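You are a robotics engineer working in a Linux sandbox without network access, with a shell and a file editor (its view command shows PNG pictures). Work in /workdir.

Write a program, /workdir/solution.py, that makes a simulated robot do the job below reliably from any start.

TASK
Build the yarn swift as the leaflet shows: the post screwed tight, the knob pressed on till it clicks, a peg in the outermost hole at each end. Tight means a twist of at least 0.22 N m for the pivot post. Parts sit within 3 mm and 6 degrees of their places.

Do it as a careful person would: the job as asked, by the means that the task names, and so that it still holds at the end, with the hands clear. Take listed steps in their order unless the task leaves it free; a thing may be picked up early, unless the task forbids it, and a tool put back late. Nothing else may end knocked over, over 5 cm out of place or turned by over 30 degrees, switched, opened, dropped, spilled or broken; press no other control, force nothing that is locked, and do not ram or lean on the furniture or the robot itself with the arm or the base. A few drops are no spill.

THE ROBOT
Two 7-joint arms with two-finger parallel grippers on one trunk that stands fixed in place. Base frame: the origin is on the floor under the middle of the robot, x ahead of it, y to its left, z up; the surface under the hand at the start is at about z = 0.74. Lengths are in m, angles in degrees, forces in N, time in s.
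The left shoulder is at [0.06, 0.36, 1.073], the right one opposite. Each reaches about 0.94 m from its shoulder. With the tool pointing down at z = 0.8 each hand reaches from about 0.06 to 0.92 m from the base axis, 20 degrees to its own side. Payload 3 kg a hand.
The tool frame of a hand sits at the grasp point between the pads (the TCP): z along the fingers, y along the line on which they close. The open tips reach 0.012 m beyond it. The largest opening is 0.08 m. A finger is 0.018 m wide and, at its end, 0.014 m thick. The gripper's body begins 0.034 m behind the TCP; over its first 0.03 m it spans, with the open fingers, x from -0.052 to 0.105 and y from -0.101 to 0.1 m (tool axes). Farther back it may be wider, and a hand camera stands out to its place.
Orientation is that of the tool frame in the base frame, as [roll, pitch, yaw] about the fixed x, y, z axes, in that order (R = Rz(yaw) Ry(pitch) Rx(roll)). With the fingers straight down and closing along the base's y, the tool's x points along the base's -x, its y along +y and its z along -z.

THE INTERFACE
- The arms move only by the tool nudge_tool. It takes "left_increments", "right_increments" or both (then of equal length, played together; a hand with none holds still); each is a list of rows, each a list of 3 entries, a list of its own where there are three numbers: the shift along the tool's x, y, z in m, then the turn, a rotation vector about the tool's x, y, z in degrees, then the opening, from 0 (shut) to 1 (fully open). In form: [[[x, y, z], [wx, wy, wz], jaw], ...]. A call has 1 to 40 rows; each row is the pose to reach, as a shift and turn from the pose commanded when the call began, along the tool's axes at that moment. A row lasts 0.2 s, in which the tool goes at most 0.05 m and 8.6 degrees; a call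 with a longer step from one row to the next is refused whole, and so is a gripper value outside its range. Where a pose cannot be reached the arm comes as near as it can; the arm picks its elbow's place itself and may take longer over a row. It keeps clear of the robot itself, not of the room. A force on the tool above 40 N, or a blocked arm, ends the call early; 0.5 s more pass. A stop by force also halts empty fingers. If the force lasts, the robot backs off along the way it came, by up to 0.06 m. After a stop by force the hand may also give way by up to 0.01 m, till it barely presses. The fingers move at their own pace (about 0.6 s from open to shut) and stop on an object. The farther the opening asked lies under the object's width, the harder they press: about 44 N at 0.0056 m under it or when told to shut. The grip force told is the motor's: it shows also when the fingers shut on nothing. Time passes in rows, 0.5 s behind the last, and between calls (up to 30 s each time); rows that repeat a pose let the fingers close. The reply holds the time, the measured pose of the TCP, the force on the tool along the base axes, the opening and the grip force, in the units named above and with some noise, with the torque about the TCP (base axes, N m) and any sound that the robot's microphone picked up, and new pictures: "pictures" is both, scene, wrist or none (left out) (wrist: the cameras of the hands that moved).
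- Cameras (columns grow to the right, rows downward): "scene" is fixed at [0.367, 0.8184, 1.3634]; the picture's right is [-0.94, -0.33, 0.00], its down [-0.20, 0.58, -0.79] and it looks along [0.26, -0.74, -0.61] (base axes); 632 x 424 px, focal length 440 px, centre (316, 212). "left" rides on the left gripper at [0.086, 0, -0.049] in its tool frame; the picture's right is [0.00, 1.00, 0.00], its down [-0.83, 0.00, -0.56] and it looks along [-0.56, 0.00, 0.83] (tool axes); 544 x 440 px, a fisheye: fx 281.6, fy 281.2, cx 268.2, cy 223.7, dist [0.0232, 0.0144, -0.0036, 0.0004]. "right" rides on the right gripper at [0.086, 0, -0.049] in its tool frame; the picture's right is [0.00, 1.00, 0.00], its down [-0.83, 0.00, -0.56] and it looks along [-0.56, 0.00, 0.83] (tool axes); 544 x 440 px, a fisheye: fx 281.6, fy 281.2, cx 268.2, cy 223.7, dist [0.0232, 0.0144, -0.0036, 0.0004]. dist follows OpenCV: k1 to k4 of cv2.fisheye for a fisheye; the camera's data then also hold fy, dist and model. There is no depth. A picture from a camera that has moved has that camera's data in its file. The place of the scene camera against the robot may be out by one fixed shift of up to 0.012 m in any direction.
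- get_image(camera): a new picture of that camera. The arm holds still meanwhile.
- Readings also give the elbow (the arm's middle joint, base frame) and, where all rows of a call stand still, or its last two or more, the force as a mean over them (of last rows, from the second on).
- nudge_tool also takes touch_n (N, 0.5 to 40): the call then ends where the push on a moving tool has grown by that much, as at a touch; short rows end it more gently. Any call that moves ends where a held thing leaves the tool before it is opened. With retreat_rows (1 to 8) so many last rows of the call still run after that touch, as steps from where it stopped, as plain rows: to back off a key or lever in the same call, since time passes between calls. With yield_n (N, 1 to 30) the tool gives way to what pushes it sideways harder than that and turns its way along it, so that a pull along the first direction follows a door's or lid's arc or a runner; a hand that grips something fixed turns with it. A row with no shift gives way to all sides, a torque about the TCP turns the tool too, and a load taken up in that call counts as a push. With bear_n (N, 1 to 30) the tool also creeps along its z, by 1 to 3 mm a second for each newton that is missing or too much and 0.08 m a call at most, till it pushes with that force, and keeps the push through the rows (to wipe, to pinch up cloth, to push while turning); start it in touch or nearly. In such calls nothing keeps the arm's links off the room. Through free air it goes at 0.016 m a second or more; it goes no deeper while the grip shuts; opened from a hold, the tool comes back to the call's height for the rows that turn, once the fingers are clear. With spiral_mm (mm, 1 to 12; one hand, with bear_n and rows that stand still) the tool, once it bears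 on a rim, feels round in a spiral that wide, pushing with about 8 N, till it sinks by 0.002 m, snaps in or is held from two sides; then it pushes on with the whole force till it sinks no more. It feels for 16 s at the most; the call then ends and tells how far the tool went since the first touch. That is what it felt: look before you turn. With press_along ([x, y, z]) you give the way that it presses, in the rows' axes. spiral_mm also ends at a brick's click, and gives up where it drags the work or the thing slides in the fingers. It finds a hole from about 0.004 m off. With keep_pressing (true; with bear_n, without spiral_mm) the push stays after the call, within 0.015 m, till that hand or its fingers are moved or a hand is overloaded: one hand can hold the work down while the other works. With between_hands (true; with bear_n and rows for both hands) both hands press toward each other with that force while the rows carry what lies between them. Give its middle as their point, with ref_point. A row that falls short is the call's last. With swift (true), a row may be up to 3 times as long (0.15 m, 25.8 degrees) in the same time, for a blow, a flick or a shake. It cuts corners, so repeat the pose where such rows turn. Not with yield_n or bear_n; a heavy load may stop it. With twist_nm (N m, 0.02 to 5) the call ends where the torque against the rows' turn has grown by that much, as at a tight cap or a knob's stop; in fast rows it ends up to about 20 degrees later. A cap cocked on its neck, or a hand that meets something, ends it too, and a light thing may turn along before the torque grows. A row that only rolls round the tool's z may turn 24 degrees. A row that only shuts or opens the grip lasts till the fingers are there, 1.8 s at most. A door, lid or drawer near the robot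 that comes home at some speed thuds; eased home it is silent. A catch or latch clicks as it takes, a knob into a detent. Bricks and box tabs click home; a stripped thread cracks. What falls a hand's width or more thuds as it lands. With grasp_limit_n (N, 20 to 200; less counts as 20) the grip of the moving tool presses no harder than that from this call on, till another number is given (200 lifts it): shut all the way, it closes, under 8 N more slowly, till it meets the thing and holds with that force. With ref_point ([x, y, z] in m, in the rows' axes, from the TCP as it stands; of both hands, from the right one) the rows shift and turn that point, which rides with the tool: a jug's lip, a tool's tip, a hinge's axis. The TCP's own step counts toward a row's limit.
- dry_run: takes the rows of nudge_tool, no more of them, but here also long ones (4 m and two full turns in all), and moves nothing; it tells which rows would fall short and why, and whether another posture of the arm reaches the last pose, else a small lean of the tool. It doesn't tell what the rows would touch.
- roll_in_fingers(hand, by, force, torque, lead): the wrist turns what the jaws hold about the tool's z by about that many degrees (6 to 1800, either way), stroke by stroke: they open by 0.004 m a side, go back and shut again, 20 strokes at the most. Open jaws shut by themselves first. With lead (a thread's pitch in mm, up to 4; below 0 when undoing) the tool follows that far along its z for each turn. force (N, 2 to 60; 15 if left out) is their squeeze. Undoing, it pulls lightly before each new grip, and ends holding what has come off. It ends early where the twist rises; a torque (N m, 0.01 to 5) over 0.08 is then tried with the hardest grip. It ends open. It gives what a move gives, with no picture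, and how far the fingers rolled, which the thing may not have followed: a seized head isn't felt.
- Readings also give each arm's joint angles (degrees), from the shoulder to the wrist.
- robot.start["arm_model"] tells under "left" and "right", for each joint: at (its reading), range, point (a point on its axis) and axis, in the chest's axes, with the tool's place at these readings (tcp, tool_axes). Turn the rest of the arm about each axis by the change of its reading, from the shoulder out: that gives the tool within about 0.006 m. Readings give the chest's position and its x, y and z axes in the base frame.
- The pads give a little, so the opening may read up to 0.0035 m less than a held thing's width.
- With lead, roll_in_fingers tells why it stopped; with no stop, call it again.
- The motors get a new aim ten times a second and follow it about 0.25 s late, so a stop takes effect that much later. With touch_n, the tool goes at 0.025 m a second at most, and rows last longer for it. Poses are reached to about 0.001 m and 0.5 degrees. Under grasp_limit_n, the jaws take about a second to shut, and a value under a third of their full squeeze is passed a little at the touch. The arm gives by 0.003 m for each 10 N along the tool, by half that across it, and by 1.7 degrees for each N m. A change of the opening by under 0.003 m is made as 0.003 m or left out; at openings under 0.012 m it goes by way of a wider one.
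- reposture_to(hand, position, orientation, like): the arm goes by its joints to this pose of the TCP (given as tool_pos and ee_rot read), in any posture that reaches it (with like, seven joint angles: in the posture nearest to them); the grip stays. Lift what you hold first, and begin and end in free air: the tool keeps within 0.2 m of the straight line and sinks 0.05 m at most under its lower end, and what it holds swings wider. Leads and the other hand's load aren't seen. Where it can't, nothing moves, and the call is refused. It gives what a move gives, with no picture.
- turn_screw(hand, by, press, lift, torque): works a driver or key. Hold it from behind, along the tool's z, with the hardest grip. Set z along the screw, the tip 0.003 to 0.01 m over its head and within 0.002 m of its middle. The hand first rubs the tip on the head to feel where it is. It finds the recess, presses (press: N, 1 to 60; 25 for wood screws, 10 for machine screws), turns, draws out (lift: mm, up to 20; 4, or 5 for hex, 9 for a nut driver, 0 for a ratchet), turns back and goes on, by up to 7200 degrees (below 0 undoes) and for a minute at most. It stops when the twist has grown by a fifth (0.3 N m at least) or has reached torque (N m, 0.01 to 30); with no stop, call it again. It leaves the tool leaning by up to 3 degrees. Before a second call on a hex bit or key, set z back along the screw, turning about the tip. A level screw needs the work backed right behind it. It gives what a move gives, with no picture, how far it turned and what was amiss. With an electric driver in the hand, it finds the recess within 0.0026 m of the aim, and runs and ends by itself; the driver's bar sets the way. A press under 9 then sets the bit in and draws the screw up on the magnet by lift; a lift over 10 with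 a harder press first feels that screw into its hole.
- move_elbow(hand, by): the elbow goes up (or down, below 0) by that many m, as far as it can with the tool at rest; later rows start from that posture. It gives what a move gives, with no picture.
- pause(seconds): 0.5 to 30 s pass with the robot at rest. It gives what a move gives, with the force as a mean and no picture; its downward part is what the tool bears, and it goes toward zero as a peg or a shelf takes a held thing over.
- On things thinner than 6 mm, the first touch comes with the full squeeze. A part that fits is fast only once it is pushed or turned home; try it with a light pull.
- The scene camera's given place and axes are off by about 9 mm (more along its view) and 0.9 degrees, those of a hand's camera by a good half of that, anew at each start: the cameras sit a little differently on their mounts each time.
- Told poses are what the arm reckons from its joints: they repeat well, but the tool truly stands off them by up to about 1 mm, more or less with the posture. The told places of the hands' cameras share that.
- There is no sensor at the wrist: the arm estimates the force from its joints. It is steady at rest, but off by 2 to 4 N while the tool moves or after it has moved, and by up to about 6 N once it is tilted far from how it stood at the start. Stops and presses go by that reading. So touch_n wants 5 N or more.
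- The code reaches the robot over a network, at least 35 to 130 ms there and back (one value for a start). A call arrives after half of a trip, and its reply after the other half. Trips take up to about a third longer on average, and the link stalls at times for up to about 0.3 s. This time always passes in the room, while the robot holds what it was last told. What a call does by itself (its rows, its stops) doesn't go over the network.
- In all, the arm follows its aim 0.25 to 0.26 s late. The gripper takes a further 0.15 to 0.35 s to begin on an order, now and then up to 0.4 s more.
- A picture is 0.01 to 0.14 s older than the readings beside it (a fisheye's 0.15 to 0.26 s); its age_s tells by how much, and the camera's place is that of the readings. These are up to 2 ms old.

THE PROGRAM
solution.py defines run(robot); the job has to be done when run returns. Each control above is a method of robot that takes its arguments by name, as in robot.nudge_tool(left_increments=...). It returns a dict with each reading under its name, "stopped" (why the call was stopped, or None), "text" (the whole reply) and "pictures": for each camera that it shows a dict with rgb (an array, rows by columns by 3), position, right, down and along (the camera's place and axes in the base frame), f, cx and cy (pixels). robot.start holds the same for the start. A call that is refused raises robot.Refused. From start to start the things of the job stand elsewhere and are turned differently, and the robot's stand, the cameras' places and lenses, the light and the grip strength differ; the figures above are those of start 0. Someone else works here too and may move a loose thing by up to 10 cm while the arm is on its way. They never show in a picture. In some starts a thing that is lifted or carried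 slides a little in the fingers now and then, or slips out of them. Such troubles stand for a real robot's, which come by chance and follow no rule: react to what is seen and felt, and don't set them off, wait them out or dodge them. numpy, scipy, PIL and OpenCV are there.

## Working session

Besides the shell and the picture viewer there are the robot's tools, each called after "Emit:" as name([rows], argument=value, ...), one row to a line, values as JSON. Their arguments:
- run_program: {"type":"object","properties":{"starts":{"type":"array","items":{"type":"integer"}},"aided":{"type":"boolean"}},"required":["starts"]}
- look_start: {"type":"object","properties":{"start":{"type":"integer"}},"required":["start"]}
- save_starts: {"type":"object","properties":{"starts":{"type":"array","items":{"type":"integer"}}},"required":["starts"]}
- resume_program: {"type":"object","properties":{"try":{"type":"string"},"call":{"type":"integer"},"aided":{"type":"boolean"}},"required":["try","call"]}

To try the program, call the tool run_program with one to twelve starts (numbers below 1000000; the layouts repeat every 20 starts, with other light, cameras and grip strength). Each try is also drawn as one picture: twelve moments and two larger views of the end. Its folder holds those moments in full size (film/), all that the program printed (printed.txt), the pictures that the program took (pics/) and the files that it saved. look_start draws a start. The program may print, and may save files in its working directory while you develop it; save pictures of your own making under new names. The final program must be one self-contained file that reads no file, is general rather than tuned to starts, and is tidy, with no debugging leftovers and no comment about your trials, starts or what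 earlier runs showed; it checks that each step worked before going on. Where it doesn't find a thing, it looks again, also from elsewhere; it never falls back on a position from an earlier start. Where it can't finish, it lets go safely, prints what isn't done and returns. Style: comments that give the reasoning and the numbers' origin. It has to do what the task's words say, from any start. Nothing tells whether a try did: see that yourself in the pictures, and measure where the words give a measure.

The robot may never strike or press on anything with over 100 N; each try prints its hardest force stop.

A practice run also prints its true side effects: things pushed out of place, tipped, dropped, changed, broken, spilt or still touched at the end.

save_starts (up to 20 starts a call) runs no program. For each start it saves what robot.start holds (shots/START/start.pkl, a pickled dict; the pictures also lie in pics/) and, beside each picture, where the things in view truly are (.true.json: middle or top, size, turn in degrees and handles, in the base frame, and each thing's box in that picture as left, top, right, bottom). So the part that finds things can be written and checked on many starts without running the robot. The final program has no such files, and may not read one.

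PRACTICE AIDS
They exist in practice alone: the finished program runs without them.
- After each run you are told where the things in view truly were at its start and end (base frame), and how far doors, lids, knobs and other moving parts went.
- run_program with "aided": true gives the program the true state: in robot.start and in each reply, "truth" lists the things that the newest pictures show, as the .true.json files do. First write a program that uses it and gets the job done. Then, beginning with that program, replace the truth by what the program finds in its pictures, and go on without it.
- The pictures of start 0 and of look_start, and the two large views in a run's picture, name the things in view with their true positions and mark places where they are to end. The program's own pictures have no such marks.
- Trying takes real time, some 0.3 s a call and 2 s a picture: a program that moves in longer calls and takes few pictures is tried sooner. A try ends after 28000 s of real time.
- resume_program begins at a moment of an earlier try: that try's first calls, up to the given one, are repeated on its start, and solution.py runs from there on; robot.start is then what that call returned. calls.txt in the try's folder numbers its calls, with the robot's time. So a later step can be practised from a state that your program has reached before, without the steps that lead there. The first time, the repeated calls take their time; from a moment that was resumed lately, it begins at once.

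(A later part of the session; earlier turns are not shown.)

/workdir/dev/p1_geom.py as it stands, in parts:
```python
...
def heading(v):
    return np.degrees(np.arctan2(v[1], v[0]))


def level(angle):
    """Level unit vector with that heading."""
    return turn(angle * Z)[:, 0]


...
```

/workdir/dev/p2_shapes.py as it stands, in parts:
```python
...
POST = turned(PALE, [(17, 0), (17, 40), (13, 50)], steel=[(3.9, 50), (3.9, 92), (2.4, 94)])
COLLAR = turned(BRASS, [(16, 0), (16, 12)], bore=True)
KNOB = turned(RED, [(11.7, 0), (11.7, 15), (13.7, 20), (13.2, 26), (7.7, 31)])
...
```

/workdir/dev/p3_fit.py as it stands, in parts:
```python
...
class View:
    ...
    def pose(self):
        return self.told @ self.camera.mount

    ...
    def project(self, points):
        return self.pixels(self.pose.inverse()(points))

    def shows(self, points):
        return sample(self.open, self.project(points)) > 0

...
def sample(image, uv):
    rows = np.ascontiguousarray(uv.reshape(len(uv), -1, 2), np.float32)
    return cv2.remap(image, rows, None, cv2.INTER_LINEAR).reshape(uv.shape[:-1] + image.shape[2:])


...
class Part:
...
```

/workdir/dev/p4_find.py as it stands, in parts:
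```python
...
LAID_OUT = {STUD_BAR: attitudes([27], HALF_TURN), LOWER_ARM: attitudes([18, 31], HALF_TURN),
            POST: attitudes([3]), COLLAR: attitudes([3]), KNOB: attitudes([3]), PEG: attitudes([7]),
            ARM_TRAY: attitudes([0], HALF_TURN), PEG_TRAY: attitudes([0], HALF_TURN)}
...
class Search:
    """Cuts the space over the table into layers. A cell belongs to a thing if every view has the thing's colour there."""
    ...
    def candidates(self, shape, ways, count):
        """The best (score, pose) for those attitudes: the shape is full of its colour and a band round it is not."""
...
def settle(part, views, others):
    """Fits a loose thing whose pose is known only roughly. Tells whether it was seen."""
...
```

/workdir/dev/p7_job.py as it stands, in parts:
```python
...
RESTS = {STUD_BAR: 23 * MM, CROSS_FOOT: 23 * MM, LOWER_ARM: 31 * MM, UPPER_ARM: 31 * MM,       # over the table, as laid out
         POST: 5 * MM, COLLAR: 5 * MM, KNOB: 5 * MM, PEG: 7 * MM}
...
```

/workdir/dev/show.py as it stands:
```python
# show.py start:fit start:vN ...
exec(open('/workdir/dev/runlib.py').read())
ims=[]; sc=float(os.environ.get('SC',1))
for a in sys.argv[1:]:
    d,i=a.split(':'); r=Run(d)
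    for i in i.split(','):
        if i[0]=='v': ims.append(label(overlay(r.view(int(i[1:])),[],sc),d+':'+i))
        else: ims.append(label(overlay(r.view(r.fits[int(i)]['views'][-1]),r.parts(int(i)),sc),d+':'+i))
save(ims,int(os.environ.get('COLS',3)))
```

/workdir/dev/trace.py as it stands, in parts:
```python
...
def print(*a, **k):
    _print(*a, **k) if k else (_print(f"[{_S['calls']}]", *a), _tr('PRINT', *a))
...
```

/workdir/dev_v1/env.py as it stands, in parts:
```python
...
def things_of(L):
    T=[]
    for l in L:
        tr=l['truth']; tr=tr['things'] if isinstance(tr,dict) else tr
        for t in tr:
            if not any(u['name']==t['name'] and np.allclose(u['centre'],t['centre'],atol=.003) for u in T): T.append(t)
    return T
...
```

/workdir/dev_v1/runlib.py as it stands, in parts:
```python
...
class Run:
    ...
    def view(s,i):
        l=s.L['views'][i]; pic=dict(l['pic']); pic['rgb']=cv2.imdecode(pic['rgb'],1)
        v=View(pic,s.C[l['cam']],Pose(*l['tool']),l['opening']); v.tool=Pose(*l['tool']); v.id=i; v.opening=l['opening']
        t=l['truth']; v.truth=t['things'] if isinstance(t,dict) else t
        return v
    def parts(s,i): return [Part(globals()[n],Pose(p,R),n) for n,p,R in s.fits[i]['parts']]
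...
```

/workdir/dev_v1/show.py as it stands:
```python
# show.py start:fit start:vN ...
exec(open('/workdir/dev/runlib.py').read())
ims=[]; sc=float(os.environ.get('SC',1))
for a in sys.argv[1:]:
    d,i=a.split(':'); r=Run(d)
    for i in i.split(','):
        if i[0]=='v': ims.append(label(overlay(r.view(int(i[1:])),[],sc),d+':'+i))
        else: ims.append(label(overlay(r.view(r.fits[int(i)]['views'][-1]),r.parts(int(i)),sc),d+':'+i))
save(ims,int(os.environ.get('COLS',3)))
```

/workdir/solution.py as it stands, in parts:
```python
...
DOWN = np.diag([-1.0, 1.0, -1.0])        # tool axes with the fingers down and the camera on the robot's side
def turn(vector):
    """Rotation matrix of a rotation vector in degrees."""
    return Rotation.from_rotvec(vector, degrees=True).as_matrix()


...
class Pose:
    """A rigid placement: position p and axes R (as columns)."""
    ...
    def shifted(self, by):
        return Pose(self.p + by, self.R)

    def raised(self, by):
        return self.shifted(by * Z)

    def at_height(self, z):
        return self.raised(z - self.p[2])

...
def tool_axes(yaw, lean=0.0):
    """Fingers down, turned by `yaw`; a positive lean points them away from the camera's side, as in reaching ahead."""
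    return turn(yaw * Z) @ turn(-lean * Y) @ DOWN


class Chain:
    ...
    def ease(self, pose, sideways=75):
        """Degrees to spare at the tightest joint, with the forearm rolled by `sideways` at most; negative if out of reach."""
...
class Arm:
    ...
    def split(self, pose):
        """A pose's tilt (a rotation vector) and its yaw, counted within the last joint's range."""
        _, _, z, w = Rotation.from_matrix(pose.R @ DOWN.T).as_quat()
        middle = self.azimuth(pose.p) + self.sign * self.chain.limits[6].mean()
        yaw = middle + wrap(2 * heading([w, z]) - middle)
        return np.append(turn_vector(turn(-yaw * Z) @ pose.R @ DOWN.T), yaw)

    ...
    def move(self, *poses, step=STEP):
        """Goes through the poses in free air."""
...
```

View /workdir/v/s.png

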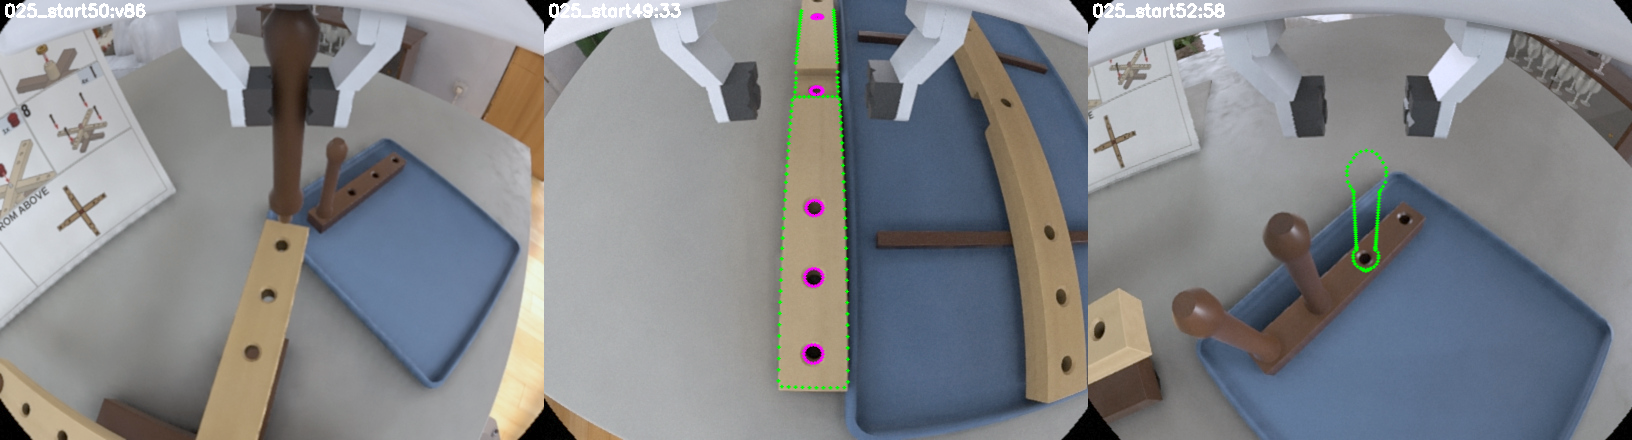

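```bash
cd /workdir && python - <<'E'
exec(open('/workdir/dev/runlib.py').read())
r=Run('025_start50')
for i in range(87,91):
    v=r.view(i); print(i,r.L['views'][i]['call'],v.tool.p*1000,round(heading(v.tool.R[:,0])),[(t['centre'],t['tilt']) for t in v.truth if t['name']=='yarn peg'])
E
grep -E "^(43[3-9]|44[0-2])\b" runs/025_start50/calls.txt | cut -c1-200; python dev/show.py 025_start50:v87,v88,v89
```

```text
87 433 [ 701.2 -156.9  972.3] 115 [([0.696, -0.251, 0.803], 0), ([0.702, -0.156, 0.883], 0), ([0.643, 0.165, 0.883], 0), ([0.833, 0.035, 0.883], 0)]
88 435 [ 696.8 -253.4  888.4] 121 [([0.696, -0.251, 0.803], 0), ([0.702, -0.156, 0.883], 0), ([0.643, 0.165, 0.883], 0), ([0.833, 0.035, 0.883], 0)]
89 441 [510.2 -23.1 950.1] 130 [([0.51, -0.023, 0.925], 0), ([0.702, -0.156, 0.883], 0), ([0.643, 0.165, 0.883], 0), ([0.833, 0.035, 0.883], 0)]
90 450 [509.8 -26.6 974. ] 130 [([0.513, -0.028, 0.883], 0), ([0.583, -0.106, 0.755], 82), ([0.636, 0.164, 0.883], 0), ([0.833, 0.038, 0.883], 0)]
433 845.1 s get_image
434 849.0 s nudge_tool
435 849.0 s get_image
436 850.0 s nudge_tool
437 853.0 s nudge_tool
438 854.4 s nudge_tool
439 856.3 s nudge_tool
440 859.9 s nudge_tool
441 860.0 s get_image
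442 862.0 s nudge_tool
```

View /workdir/v/s.png

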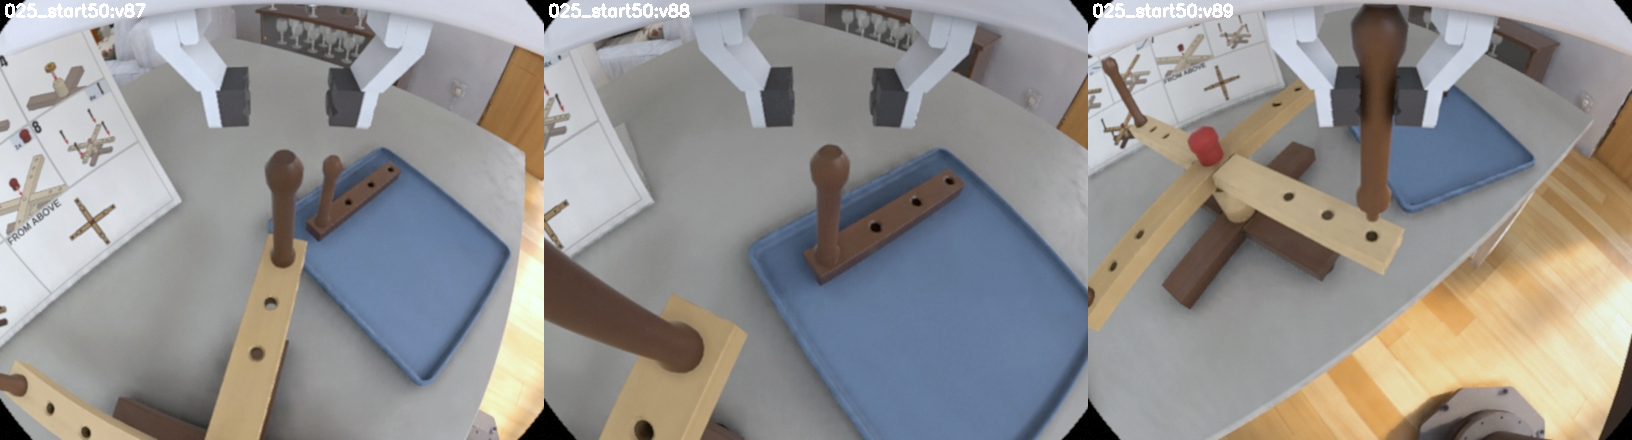

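```bash
cd /workdir && grep -v "^     " runs/025_start50/trace.txt | tail -16 | cut -c1-220; grep -h heard runs/025_*/trace.txt | sed 's/.*heard/heard/' | sort | uniq -c; ls runs/025_start50 runs/025_start50/film; python dev/show.py 025_start50:v90,v91,v92
```

```text
[433 t845 c138] choose_grip peg cost 0.2 right [ 0.  0. 82.] y120.0 up[0. 0.] firm True
[433 t845 c138] choose_grip peg cost 0.2 right [ 0.  0. 82.] y120.0 up[0. 0.] firm True
[435 t849 c138] fit#71 pick<add [88] True PEG [ 695.  -251.   746.4] y0.9 up[ 1.1 -0.4] 0.90
[437 t853 c138] reach_down err [ 0.1  0.  -0. ]
[438 t854 c138] grasp peg at [ 696.7 -251.5  828.4] y120.8 up[0.1 0.1] opening 12.9 grip [ 0.1 -0.1 82. ] y119.9 up[-0.   0.1] j [ 45.4  44.6 -39.4 103.2  38.2  46.3  45.7]
[441 t860 c139] fit#72 check_grip<g [89] True PEG [511.3 -23.  868.6] y10.3 up[-0.1  0.3] 0.93
[441 t860 c139] check_grip opening 12.9 grip [-1.1  0.7 81.5] y119.9 up[0.6 0.4]
[441 t860 c139] fit#73 track_arms<track [89] True POST [672.4   3.7 762. ] y11.0 up[ 0.6 -0. ] 0.97 0.33 0.95 0.98 0.94 1.00 0.00 0.00
[446 t866 c139] sink short 1.2 lag 1.2 err [ 0.9 -0.1] [510.8 -26.5 913.7] y130.2 up[-0.2  0.7] j [ 82.   21.1 -46.3 123.9  23.3  43.4  70.1] F [ 0.8 -1.3  4. ]
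[450 t870 c139] fit#74 track_arms<track [90] True POST [671.    2.6 761.8] y11.8 up[0.3 0.6] 0.97 0.27 0.88 0.87 1.00 0.96 0.62 0.00
[450 t870 c139] fit#75 sits<g [90] 1.0 PEG [513.4 -28.7 827.1] y11.3 up[0.2 0.6] 1.00
[450 t870 c139] sits peg False goal [509.7 -29.  827. ] y11.3 up[0. 0.]
[454 t877 c141] fit#76 track_arms<track [91, 92] True POST [674.8   2.7 764. ] y10.7 up[-0.3  0.1] 0.86 0.95 0.88 0.57 0.78 0.91 0.93 0.14
[454 t877 c141] fit#77 sits<g [91, 92] 0.98 PEG [514.7 -29.7 826.8] y11.3 up[-0.3  0.5] 0.98
[454 t877 c141] sits peg True goal [512.5 -29.4 827. ] y11.3 up[0. 0.]
[456 t884 c141] PRINT The swift is built.
      1 heard: snap', 'stops so far: 1, the hardest at 45 N'] None
      9 heard: snap'] None
runs/025_start50:
calls.txt
film
film.png
log.pkl
pics
printed.txt
solution.py
trace.txt

runs/025_start50/film:
00_0s.png
01_26s.png
02_61s.png
03_129s.png
04_167s.png
05_209s.png
06_263s.png
07_332s.png
08_417s.png
09_576s.png
10_719s.png
11_884s.png
```

View /workdir/v/s.png

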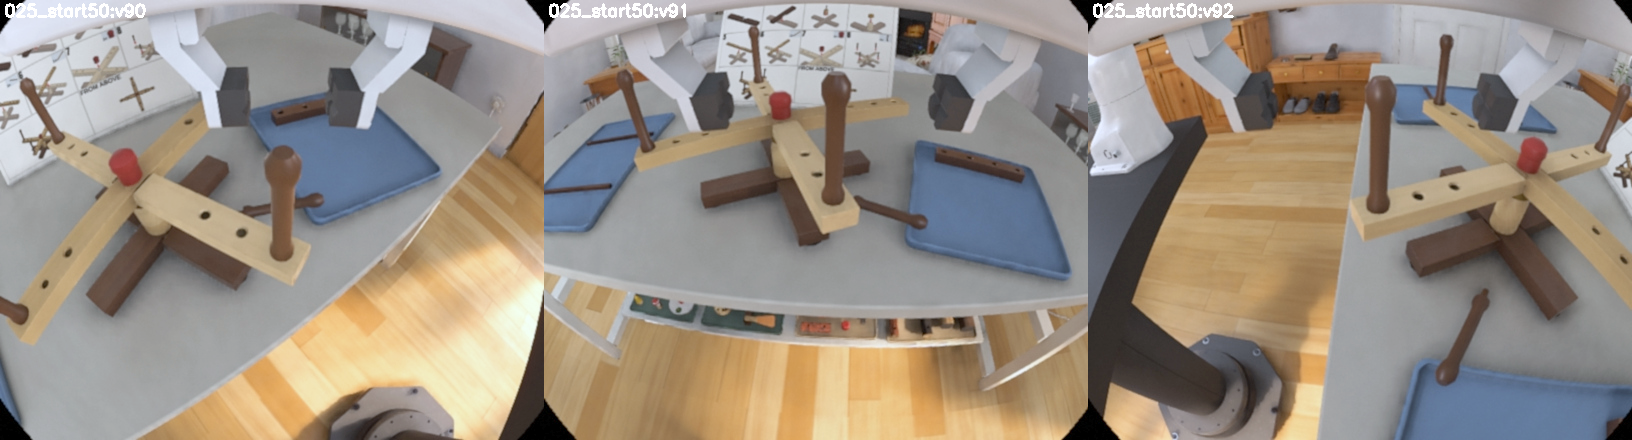

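```bash
cd /workdir
grep -E "identify|ARM_TRAY|LOWER_ARM" runs/025_start49/trace.txt | grep -v fit | cut -c1-120 | head -20; grep -E "^\[(27[3-9]|29[0-9]|30[0-9]) " runs/025_start49/trace.txt | cut -c1-200 | head -12; (OMP_NUM_THREADS=1 python dev/t16.py runs/025_start4* runs/025_start5[01] > /tmp/a.txt 2>&1 & OMP_NUM_THREADS=1 python dev/t16.py runs/025_start5[2-7] > /tmp/b.txt 2>&1; wait); cat /tmp/a.txt /tmp/b.txt | cut -c1-250
```

```text
[19 t29 c11] identify 
     LOWER_ARM [438. 526. 758.] y15.0 up[0. 0.]
     ARM_TRAY [456. 391. 740.] y15.0 up[0. 0.]
[45 t97 c36] identify 
     LOWER_ARM [431.7 525.2 758.8] y16.2 up[-0.2  0.9]
     ARM_TRAY [451.1 394.3 739. ] y15.1 up[0.  0.3]
[45 t97 c62] identify 
     LOWER_ARM [431.6 525.2 758.1] y16.2 up[-0.2  0.8]
     ARM_TRAY [451.  394.1 738.6] y15.1 up[-0.   0.4]
[237 t508 c82] identify 
     LOWER_ARM [431.2 525.  757.4] y16.2 up[ 0.1 -1. ]
     ARM_TRAY [448.9 393.6 738.5] y15.0 up[-0.2  0.5]
[290 t608 c96] identify 
     LOWER_ARM [430.9 525.  757.2] y16.2 up[-0.  -0.7]
     ARM_TRAY [448.9 393.2 738.8] y15.1 up[-0.2  0.6]
[461 t931 c150] identify 
     LOWER_ARM [479. 102. 843.] y77.4 up[0. 0.]
     ARM_TRAY [449.  392.  738.5] y15.1 up[-0.4  0.8]
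[273 t581 c90] nudge_tool ['stops so far: 1, the hardest at 45 N'] None
[274 t585 c90] nudge_tool ['stops so far: 1, the hardest at 45 N'] None
[276 t588 c90] nudge_tool ['stops so far: 1, the hardest at 45 N'] None
[278 t591 c90] nudge_tool ['stops so far: 1, the hardest at 45 N'] None
[290 t608 c93] fit#34 track_foot<find_foot [56, 57, 58] True STUD_BAR [479.9 102.2 763.3] y77.8 up[ 0. -0.] 0.88 0.95 1.00 0.94
[290 t608 c96] identify 
[291 t616 c96] nudge_tool ['stops so far: 1, the hardest at 45 N'] None
[292 t620 c96] nudge_tool ['stops so far: 1, the hardest at 45 N'] None
[294 t624 c96] nudge_tool ['stops so far: 1, the hardest at 45 N'] None
[295 t624 c96] fit#35 settle<pick [59, 60] True LOWER_ARM [432.2 525.3 757.8] y16.2 up[-0.3  1.2] 0.99
[295 t624 c100] choose_grip lower arm cost 13.2 left [33.   0.   8.5] y180.0 up[0. 0.] firm False
[296 t632 c100] nudge_tool ['stops so far: 1, the hardest at 45 N'] None
43 first worst 1.1 cpu 60 []
   afresh [] worst 1.8 cpu 77 []
44 first worst 1.8 cpu 57 []
   afresh [] worst 1.8 cpu 72 []
46 first worst 1.6 cpu 58 []
   afresh [] worst 1.7 cpu 73 []
49 first worst 1.0 cpu 57 []
   afresh [] worst 1.1 cpu 70 []
50 first worst 1.7 cpu 53 ['KNOB missing']
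   afresh [] worst 7.9 cpu 66 ['PEG [-0.2 -2.7 -7.4] tilt 11']
51 first worst 2.5 cpu 53 []
   afresh [] worst 2.6 cpu 66 []
52 first worst 1.7 cpu 60 []
   afresh [] worst 1.6 cpu 76 []
53 first worst 1.4 cpu 52 []
   afresh [] worst 1.5 cpu 67 []
54 first worst 1.1 cpu 58 []
   afresh [] worst 1.3 cpu 74 []
55 first worst 1.2 cpu 56 []
   afresh [] worst 1.6 cpu 69 []
56 first worst 1.1 cpu 53 []
   afresh [] worst 2.3 cpu 68 []
57 first worst 1.6 cpu 53 []
   afresh [] worst 2.4 cpu 67 []
```

```bash
cd /workdir && python - <<'E'
exec(open('/workdir/dev/runlib.py').read())
r=Run('025_start50'); V=[r.view(i) for i in range(20)]; s=Search(V)
for sh in KNOB,COLLAR,POST:
  for sc,p in s.candidates(sh,LAID_OUT[sh],3):
    t=Part(sh,p); settle(t,V,s.known); print(round(sc,2),p.p*1000,t.pose.p*1000,round(t.support,2),round(t.detail,2))
for d in sorted(glob.glob('runs/02[15]_*')):
    r=Run(d); V=[r.view(i) for i in range(20)]; T=things_of(r.L['views'][:20]); out={}
    for name,dz,offs in (('pivot post',-.02,(0,)),('axle knob',.005,(0,)),('bearing collar',.006,(.011,-.011))):
        P=np.array([np.array(t['centre'])+dz*Z+o*level(t['yaw']) for t in T if t['name']==name for o in offs])
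        c=[]
        for v in V:
            if v.camera is r.C['right']:
                s=v.shows(P)
                if s.any(): c+=list(np.log((sample(v.rgb,v.project(P[s])).astype(float)+2)/(v.table_level+2)))
        if c: R_,G_,B_=np.median(c,0); out[name[-4:]]=f'{(R_-G_)*100:.0f},{(G_-B_)*100:.0f},{G_*100:.0f}'
    print(d[-2:],out,(r.C['right'].tint*100).round())
E
python dev/show.py 025_start50:v4,v5,v15
```

```text
0.39 [ 561. -191.  743.] [ 559.2 -191.9  744.8] 0.94 0.82
0.55 [ 564. -329.  743.] [ 563.  -328.5  745.4] 0.99 0.94
0.32 [660. 418. 743.] [655.9 418.4 752. ] 0.58 0.45
0.23 [717. 409. 743.] [709.4 411.7 750.9] 0.51 0.43
40 {'post': '17,29,6', 'knob': '102,3,-95', 'llar': '28,78,-41'} [ 97. 100.  93.]
41 {'post': '17,26,4', 'knob': '100,2,-98', 'llar': '28,74,-31'} [101. 100.  92.]
42 {'post': '16,27,16', 'knob': '103,6,-91', 'llar': '28,76,-19'} [ 99. 100.  94.]
44 {'post': '16,30,2', 'knob': '99,3,-104', 'llar': '23,71,-42'} [ 98. 100.  93.]
47 {'post': '16,29,-1', 'knob': '101,0,-91', 'llar': '28,74,-36'} [ 98. 100.  98.]
48 {'post': '15,29,14', 'knob': '99,-1,-90', 'llar': '26,71,-17'} [103. 100.  95.]
49 {'post': '18,28,11', 'knob': '102,2,-100', 'llar': '26,74,-30'} [103. 100.  94.]
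50 {'post': '14,26,10', 'knob': '100,1,-100', 'llar': '29,73,-42'} [106. 100.  92.]
51 {'post': '15,31,-8', 'knob': '98,2,-98', 'llar': '25,72,-34'} [100. 100.  93.]
57 {'post': '14,25,6', 'knob': '102,-2,-102', 'llar': '26,73,-36'} [105. 100.  90.]
58 {'post': '15,27,11', 'knob': '96,4,-96', 'llar': '27,74,-29'} [ 99. 100.  86.]
59 {'post': '17,27,-4', 'knob': '101,1,-109', 'llar': '27,71,-41'} [103. 100.  94.]
43 {'post': '15,25,-16', 'knob': '98,2,-127', 'llar': '29,73,-35'} [ 95. 100.  93.]
44 {'post': '15,30,3', 'knob': '-8,-30,-47', 'llar': '23,71,-42'} [ 99. 100.  93.]
46 {'post': '15,31,2', 'knob': '103,2,-119', 'llar': '29,79,-36'} [107. 100.  91.]
49 {'post': '18,28,12', 'knob': '104,-2,-103', 'llar': '28,76,-26'} [103. 100.  93.]
50 {'post': '13,27,11', 'knob': '58,-4,-71', 'llar': '28,78,-39'} [106. 100.  92.]
51 {'post': '16,28,-7', 'knob': '100,2,-103', 'llar': '25,71,-37'} [100. 100.  93.]
52 {'post': '14,27,9', 'knob': '98,1,-94', 'llar': '28,78,-36'} [ 99. 100.  88.]
53 {'post': '16,29,-10', 'knob': '100,4,-124', 'llar': '26,75,-39'} [102. 100.  94.]
54 {'post': '16,27,17', 'knob': '101,-1,-92', 'llar': '27,75,-27'} [ 98. 100.  93.]
55 {'post': '17,29,2', 'knob': '98,-4,-100', 'llar': '29,73,-26'} [ 93. 100.  96.]
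56 {'post': '15,25,17', 'knob': '95,0,-85', 'llar': '31,72,-43'} [106. 100.  92.]
57 {'post': '16,26,9', 'knob': '100,-1,-100', 'llar': '26,72,-33'} [105. 100.  90.]
```

View /workdir/v/s.png

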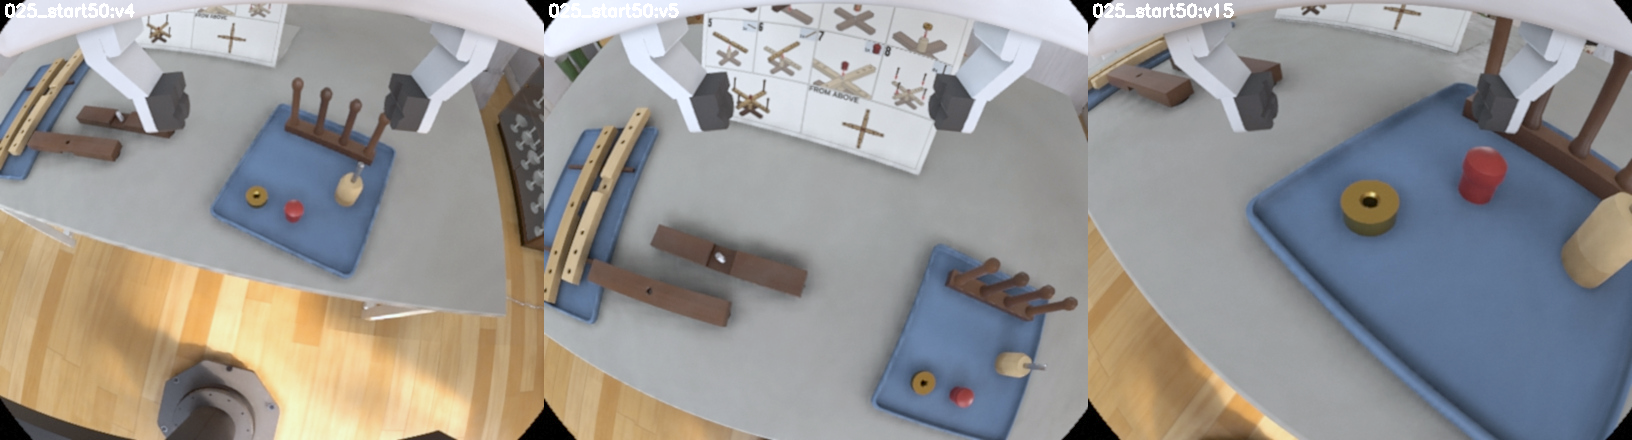

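```bash
cd /workdir && grep -E "find_foot|KNOB" runs/025_start50/trace.txt | cut -c1-150 | head -12; python - <<'E'
exec(open('/workdir/dev/runlib.py').read())
r=Run('025_start50')
for f in r.fits:
    if f['who'][:2]==['track_foot','find_foot']:
        V=[r.view(i) for i in f['views']]; s=Search(V)
        for sc,p in s.candidates(KNOB,LAID_OUT[KNOB],3):
            t=Part(KNOB,p); settle(t,V,s.known); print(round(sc,2),p.p*1000,t.pose.p*1000,round(t.support,2),round(t.detail,2))
r=Run('025_start51')
for i,f in enumerate(r.fits[:4]):
    print([f"{p.name[:5]} {(p.pose.p[2]-.74-RESTS[p.shape])*1000:.1f}" for p in r.parts(i)])
print(len(things_of(r.L['views'][:20])),[(l['cam'][0],(l['tool'][0]*100).round().tolist()) for l in r.L['views'][8:20]])
E
grep "fit#[0-3] " runs/025_start51/trace.txt | sed 's/.*up\[[^]]*\]//'; grep calibrate runs/021_start51/trace.txt | grep array
```

```text
     KNOB [ 534. -248.  743.] y0.0 up[0. 0.]
     KNOB None
     KNOB None
[315 t612 c84] fit#43 track_foot<find_foot [56, 57, 58] True STUD_BAR [673.3   3.7 761.5] y10.7 up[ 0.1 -0.1] 0.87 0.93 0.99 0.83
[315 t612 c84] fit#44 track_arms<find_foot [56, 57, 58] True POST [672.4   4.2 762.4] y10.8 up[ 0.1 -0.1] 0.97 0.82 0.97 0.97
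     KNOB None
[333 t643 c89] fit#45 track_foot<find_foot [64, 65, 66] True STUD_BAR [672.8   3.3 762.3] y10.6 up[ 0. -0.] 0.88 0.82 0.92 0.65
[333 t643 c90] fit#46 track_arms<find_foot [64, 65, 66] True POST [671.8   4.  762.9] y10.4 up[0.3 0. ] 0.96 0.72 0.95 0.97
     KNOB None
[352 t682 c101] fit#47 track_foot<find_foot [72, 73, 74] True STUD_BAR [673.5   3.1 762.1] y10.7 up[ 0. -0.] 0.89 0.92 0.98 0.33
[352 t682 c101] fit#48 track_arms<find_foot [72, 73, 74] True POST [672.1   4.  763.1] y11.0 up[0.3 0. ] 0.98 0.33 0.96 0.97
     KNOB [ 599.4 -252.2  744.4] y3.5 up[-0.  0.]
0.54 [ 600. -251.  743.] [ 599.6 -251.8  743.4] 0.91 0.91
0.47 [ 597. -251.  743.] [ 598.3 -252.   744.7] 0.87 0.87
0.52 [ 600. -254.  743.] [ 599.4 -252.2  744.3] 0.95 0.95
['STUD_ 5.8', 'CROSS 6.2', 'UPPER 5.4', 'LOWER -7.1', 'KNOB 4.8', 'POST 5.9', 'COLLA 5.6', 'PEG -7.5', 'PEG -18.7', 'PEG -0.6', 'PEG -6.5']
['STUD_ 1.2', 'CROSS 1.3', 'UPPER 3.3', 'LOWER -14.0', 'KNOB 0.9', 'POST 1.4', 'COLLA 3.0', 'PEG -17.9', 'PEG -21.5', 'PEG 0.4', 'PEG -11.6']
['STUD_ 5.4', 'CROSS 5.7', 'UPPER 4.9', 'LOWER -7.5', 'KNOB 4.3', 'POST 5.7', 'COLLA 5.1', 'PEG -0.2', 'PEG 0.6', 'PEG -1.0', 'PEG 2.8']
['STUD_ 1.0', 'CROSS 1.2', 'UPPER 3.3', 'LOWER -7.8', 'KNOB 0.8', 'POST 1.3', 'COLLA 1.2', 'PEG 0.9', 'PEG 0.6', 'PEG 0.4', 'PEG 0.7']
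14 [('l', [56.0, -4.0, 89.0]), ('l', [55.0, -1.0, 86.0]), ('l', [58.0, -1.0, 88.0]), ('l', [68.0, 35.0, 91.0]), ('l', [68.0, 36.0, 85.0]), ('l', [68.0, 39.0, 91.0]), ('r', [56.0, -2.0, 89.0]), ('r', [54.0, -5.0, 86.0]), ('r', [58.0, -6.0, 88.0]), ('r', [52.0, -37.0, 88.0]), ('r', [50.0, -37.0, 86.0]), ('r', [52.0, -40.0, 88.0])]
 0.97 0.97 0.98 0.86 0.99 1.00 0.99 0.43 0.59 0.68 0.18
 0.92 0.97 0.99 0.74 0.98 1.00 0.74 0.29 0.28 0.76 0.20
 0.97 0.98 0.98 0.93 1.00 1.00 1.00 0.27 0.80 0.70 0.75
 0.93 0.98 0.99 0.97 0.99 1.00 0.96 0.88 0.91 0.88 0.92
[45 t99 c75] calibrate [(array([-3. ,  0.6,  5.5]), array([-0.4, -0.1, -0.1])), (array([ 1.7, -2.4,  2.3]), array([ 0.6,  0.4, -0.2]))]
```

```bash
cd /workdir && cat > dev/e11.py <<'E'

def run(robot):
    np.set_printoptions(precision=1, suppress=True)
    L, R = [Arm(robot, s, []) for s in ('left', 'right')]
    for a in L, R:
        def wrap_note(old):
            def note(r):
                for l in r['text'].split('\n'):
                    if 'reach' in l or 'stop' in l or 'elbow' in l[:12] and '_' not in l[:7]: print('   ', l[:230])
                return old(r)
            return note
        a.note = wrap_note(a.note)
    def go(a, name, *p, **k):
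        try: a.move(*p, **k)
        except Setback as e: print('  FAIL', e)
        print(name, a.side, (a.pose.p - p[-1].p) * 1000, a.joints, a.force)
    park = lambda a: Pose([.42, a.sign * .46, 1.06], DOWN)
    for a in L, R: a.move(a.aim.at_height(1.06), park(a))
    M = np.array([.52, 0, 1.06])
    R.move(Pose(M, DOWN)); R.width = .024; L.width = .04
    for spin in 90, 270:
        give = Pose(M, turn(-R.sign * 90 * X) @ tool_axes(spin)); print('cam', give.R[:, 0], R.chain.ease(give, 150))
        if give.R[2, 0] < 0: break
    go(R, 'give', give)
    for yaw in 90, -90:
        take = Pose(M + .025 * Z, tool_axes(yaw)); print('cam', take.R[:, 0], L.chain.ease(take))
        if take.R[1, 0] > 0: break
    go(L, 'pre', take.raised(.08).shifted(.15 * Y), take.raised(.08))
    for h in .03, .017, .012, 0: go(L, f'take {h}', take.raised(h), step=.005)
    L.move(L.aim.raised(.08)); L.move(L.aim.shifted(.2 * Y), park(L))
    R.move(Pose(M, DOWN)); R.width = .036; L.width = .06
    give = Pose(M, turn(90 * X) @ DOWN); go(R, 'give180', give)
    take = Pose(M + [.108, .01, 0], turn(-90 * X) @ DOWN); go(L, 'pre', take @ Pose(-.08 * Z)); go(L, 'take180', take, step=.008)
    L.move(take @ Pose(-.08 * Z), park(L)); R.width = .02
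    give = Pose(M, turn(45 * X) @ DOWN); go(R, 'give90', give)
    take = Pose(M + [.108, .013, -.005], turn(-45 * X) @ tool_axes(180)); go(L, 'pre', take @ Pose(-.08 * Z)); go(L, 'take90', take, step=.008)
    go(L, 'back', take @ Pose(-.08 * Z), park(L)); go(R, 'back', park(R))
    for p in [.7, .1, 1.0], [.4, -.35, .98], [.6, .1, 1.0]:
        go(R, 'there', Pose(p, tool_axes(120)))
        r = R.note(robot.move_elbow(hand='right', by=.2)); print('elbow', R.joints, (R.pose.p - R.aim.p) * 1000, r['t']); go(R, 'same', R.aim)
    go(R, 'over', Pose([.6, -.5, 1.1], DOWN), Pose([.85, -.6, 1.15], DOWN), Pose([.6, -.5, 1.1], DOWN))
E
cat dev/p[1-5]_*.py dev/e11.py > solution.py
```

```text
(no output)
```

Emit:
run_program(starts=[5], aided=true)

```text
start 5: the program ran to its end; ended at 99 s after 31 calls; force stops 0; side effects: none; picture: runs/026_start5/film.png
truly, at the start (base frame, m): studded foot bar middle [0.568, -0.068, 0.758], turned -110.0 degrees; cross foot middle [0.527, 0.163, 0.751], turned -20.0 degrees; bearing collar middle [0.429, -0.306, 0.751], turned -105.0 degrees; notched arm middle [0.709, 0.375, 0.762], turned -17.0 degrees; notched arm middle [0.689, 0.31, 0.762], turned -17.0 degrees; yarn peg middle [0.576, -0.338, 0.803], turned -105.0 degrees; yarn peg middle [0.564, -0.382, 0.803], turned -105.0 degrees; yarn peg middle [0.552, -0.425, 0.803], turned -105.0 degrees; yarn peg middle [0.541, -0.469, 0.803], turned -105.0 degrees; pivot post middle [0.46, -0.439, 0.792], turned -105.0 degrees; axle knob middle [0.413, -0.364, 0.76], turned -105.0 degrees; blue peg tray middle [0.481, -0.383, 0.751], turned -105.0 degrees; blue arm tray middle [0.687, 0.306, 0.746], turned -107.0 degrees; yarn swift leaflet middle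 [0.903, -0.118, 0.873], turned -105.0 degrees
truly, at the end (base frame, m): studded foot bar middle [0.568, -0.068, 0.758], turned -110.0 degrees; cross foot middle [0.527, 0.163, 0.751], turned -20.0 degrees; bearing collar middle [0.429, -0.306, 0.751], turned -105.0 degrees; notched arm middle [0.709, 0.375, 0.762], turned -17.0 degrees; notched arm middle [0.689, 0.31, 0.762], turned -17.0 degrees; yarn peg middle [0.576, -0.338, 0.803], turned -105.0 degrees; yarn peg middle [0.564, -0.382, 0.803], turned -105.0 degrees; yarn peg middle [0.552, -0.425, 0.803], turned -105.0 degrees; yarn peg middle [0.541, -0.469, 0.803], turned -105.0 degrees; pivot post middle [0.46, -0.439, 0.792], turned -105.0 degrees; blue arm tray middle [0.687, 0.306, 0.746], turned -107.0 degrees
41816672972004
cam [-0.  1.  0.] 39.730764621368344
pre left [ 0.3 -0.8 -0.2] [ 30.4   4.    8.   99.7  -0.7  76.4 -51.4] [ 0.1  0.5 -1.7]
take 0.03 left [ 0.3 -0.2  0. ] [ 30.2   4.8   8.1 106.1  -0.8  69.2 -51.3] [-1.2 -0.4  1.5]
take 0.017 left [ 0.   0.1 -0.1] [ 30.1   5.    8.2 107.6  -0.9  67.4 -51.3] [-1.3  0.   0.7]
take 0.012 left [-0.1  0.2  0. ] [ 30.1   5.2   8.2 108.1  -0.9  66.7 -51.3] [-1.2 -0.8  0.6]
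take 0 left [-0.4  0.6 -0.2] [ 30.1   5.7   8.2 109.4  -1.   65.  -51.2] [ 0.2 -0.2  1.7]
give180 right [ 0.2 -0.1 -0.5] [  3.9   8.9  17.1 132.1 104.9  75.3 -53. ] [ 1.5 -0.9  1.8]
pre left [ 0.6 -0.9 -0.3] [ 16.3  20.2 -10.1 116.1  97.3  87.8 -46.1] [ 0.3  3.5 -1.2]
take180 left [ 0.1 -0.3 -0.6] [ 20.8  22.3  -5.6 112.6 102.6  80.4 -45.7] [ 0.2  3.4 -1.2]
give90 right [ 0.4  0.5 -0.1] [ 10.5   0.2  20.7 127.5  60.7  43.7 -11.7] [-0.2 -1.1  3.2]
pre left [-0.7  0.   0.3] [  64.5   12.6  -50.8  108.7   61.    65.4 -193.3] [-0.1  2.6 -0.5]
take90 left [ 0.4 -0.3  0.2] [  63.4   20.4  -45.   107.3   69.1   61.1 -196.1] [-0.3  2.  -1.1]
back left [ 0.5 -0.1  0.4] [ -3.1 -30.8 -11.6 150.   -7.   60.5  -9.8] [-0.3 -0.6  0.2]
back right [-0.6  0.  -0.4] [-15.3 -30.3  -0.2 150.3   0.   60.1 -15.6] [1.1 1.6 1.2]
there right [ 0.1 -0.2  0.2] [ 27.1  57.8  20.7  41.3 -17.5  83.1 -79.5] [-0.4 -0.4  2. ]
    right hand out of reach, approached as far as the arm can: row 1
elbow [ 27.1  57.8  20.7  41.3 -17.4  83.1 -79.4] [ 0.1 -0.2  0.2] 80.8
same right [ 0.1 -0.2  0.1] [ 27.1  57.8  20.7  41.3 -17.4  83.1 -79.4] [-0.4 -0.4  1.8]
there right [-0.7  0.6 -0.3] [  -7.5  -30.1   10.1  162.6    6.8   47.5 -123.5] [1.7 0.6 1.1]
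    right hand out of reach, approached as far as the arm can: row 1
elbow [  -7.5  -30.1   10.1  162.7    6.8   47.5 -123.5] [-0.6  0.5 -0.5] 86.4
same right [-0.6  0.5 -0.5] [  -7.5  -30.1   10.1  162.7    6.8   47.5 -123.5] [1.9 0.5 1.3]
there right [ 0.9 -0.6  0.1] [ 17.8  36.1  29.9  82.  -18.7  67.1 -69.7] [ 1.5 -1.4  1.3]
    right hand out of reach, approached as far as the arm can: row 1
elbow [ 24.3  34.1  21.   82.3 -12.9  66.  -72.8] [ 0.7 -0.4  0.8] 91.9
same right [ 0.8 -0.4  0.6] [ 24.3  34.1  21.   82.3 -12.9  66.  -72.7] [ 2.  -1.1  1.4]
    right hand out of reach, approached as far as the arm can: row 23 (row 23: the arm is stretched; short by 0.012 m and 0.0 degrees)
  FAIL the right hand did not get to its place (out of reach)
over right [183.9 -75.9  36.3] [-15.   53.4  -5.4  26.8   4.5  99.8 -17.3] [-0.3 -0.3  0.7]
```

```bash
cd /workdir; wc -l dev/p*.py; cat dev/mk.sh; cat dev/sub.py
```

```text
   87 dev/p1_geom.py
  211 dev/p2_shapes.py
  226 dev/p3_fit.py
  133 dev/p4_find.py
  148 dev/p5_arm.py
  325 dev/p6_bench.py
  399 dev/p7_job.py
 1529 total
#!/bin/sh
# mk.sh [final]
cd /workdir && cat dev/p[0-9]_*.py > solution.py
[ "$1" = final ] || cat dev/trace.py >> solution.py
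python -c "import runpy;runpy.run_path('solution.py')" && rm -f trace.txt && wc -l solution.py
def sub(f,a,b,n=1):
    s=open(f).read(); assert s.count(a)>=1,(f,a); open(f,'w').write(s.replace(a,b) if n==0 else s.replace(a,b,n))
def cut(f,a,b,new):
    s=open(f).read(); i=s.index(a); j=s.index(b,i) if b else len(s); open(f,'w').write(s[:i]+new+s[j:])
G,S,F,D,A,B,J=['/workdir/dev/'+n for n in 'p1_geom.py p2_shapes.py p3_fit.py p4_find.py p5_arm.py p6_bench.py p7_job.py'.split()]
TR='/workdir/dev/trace.py'
```

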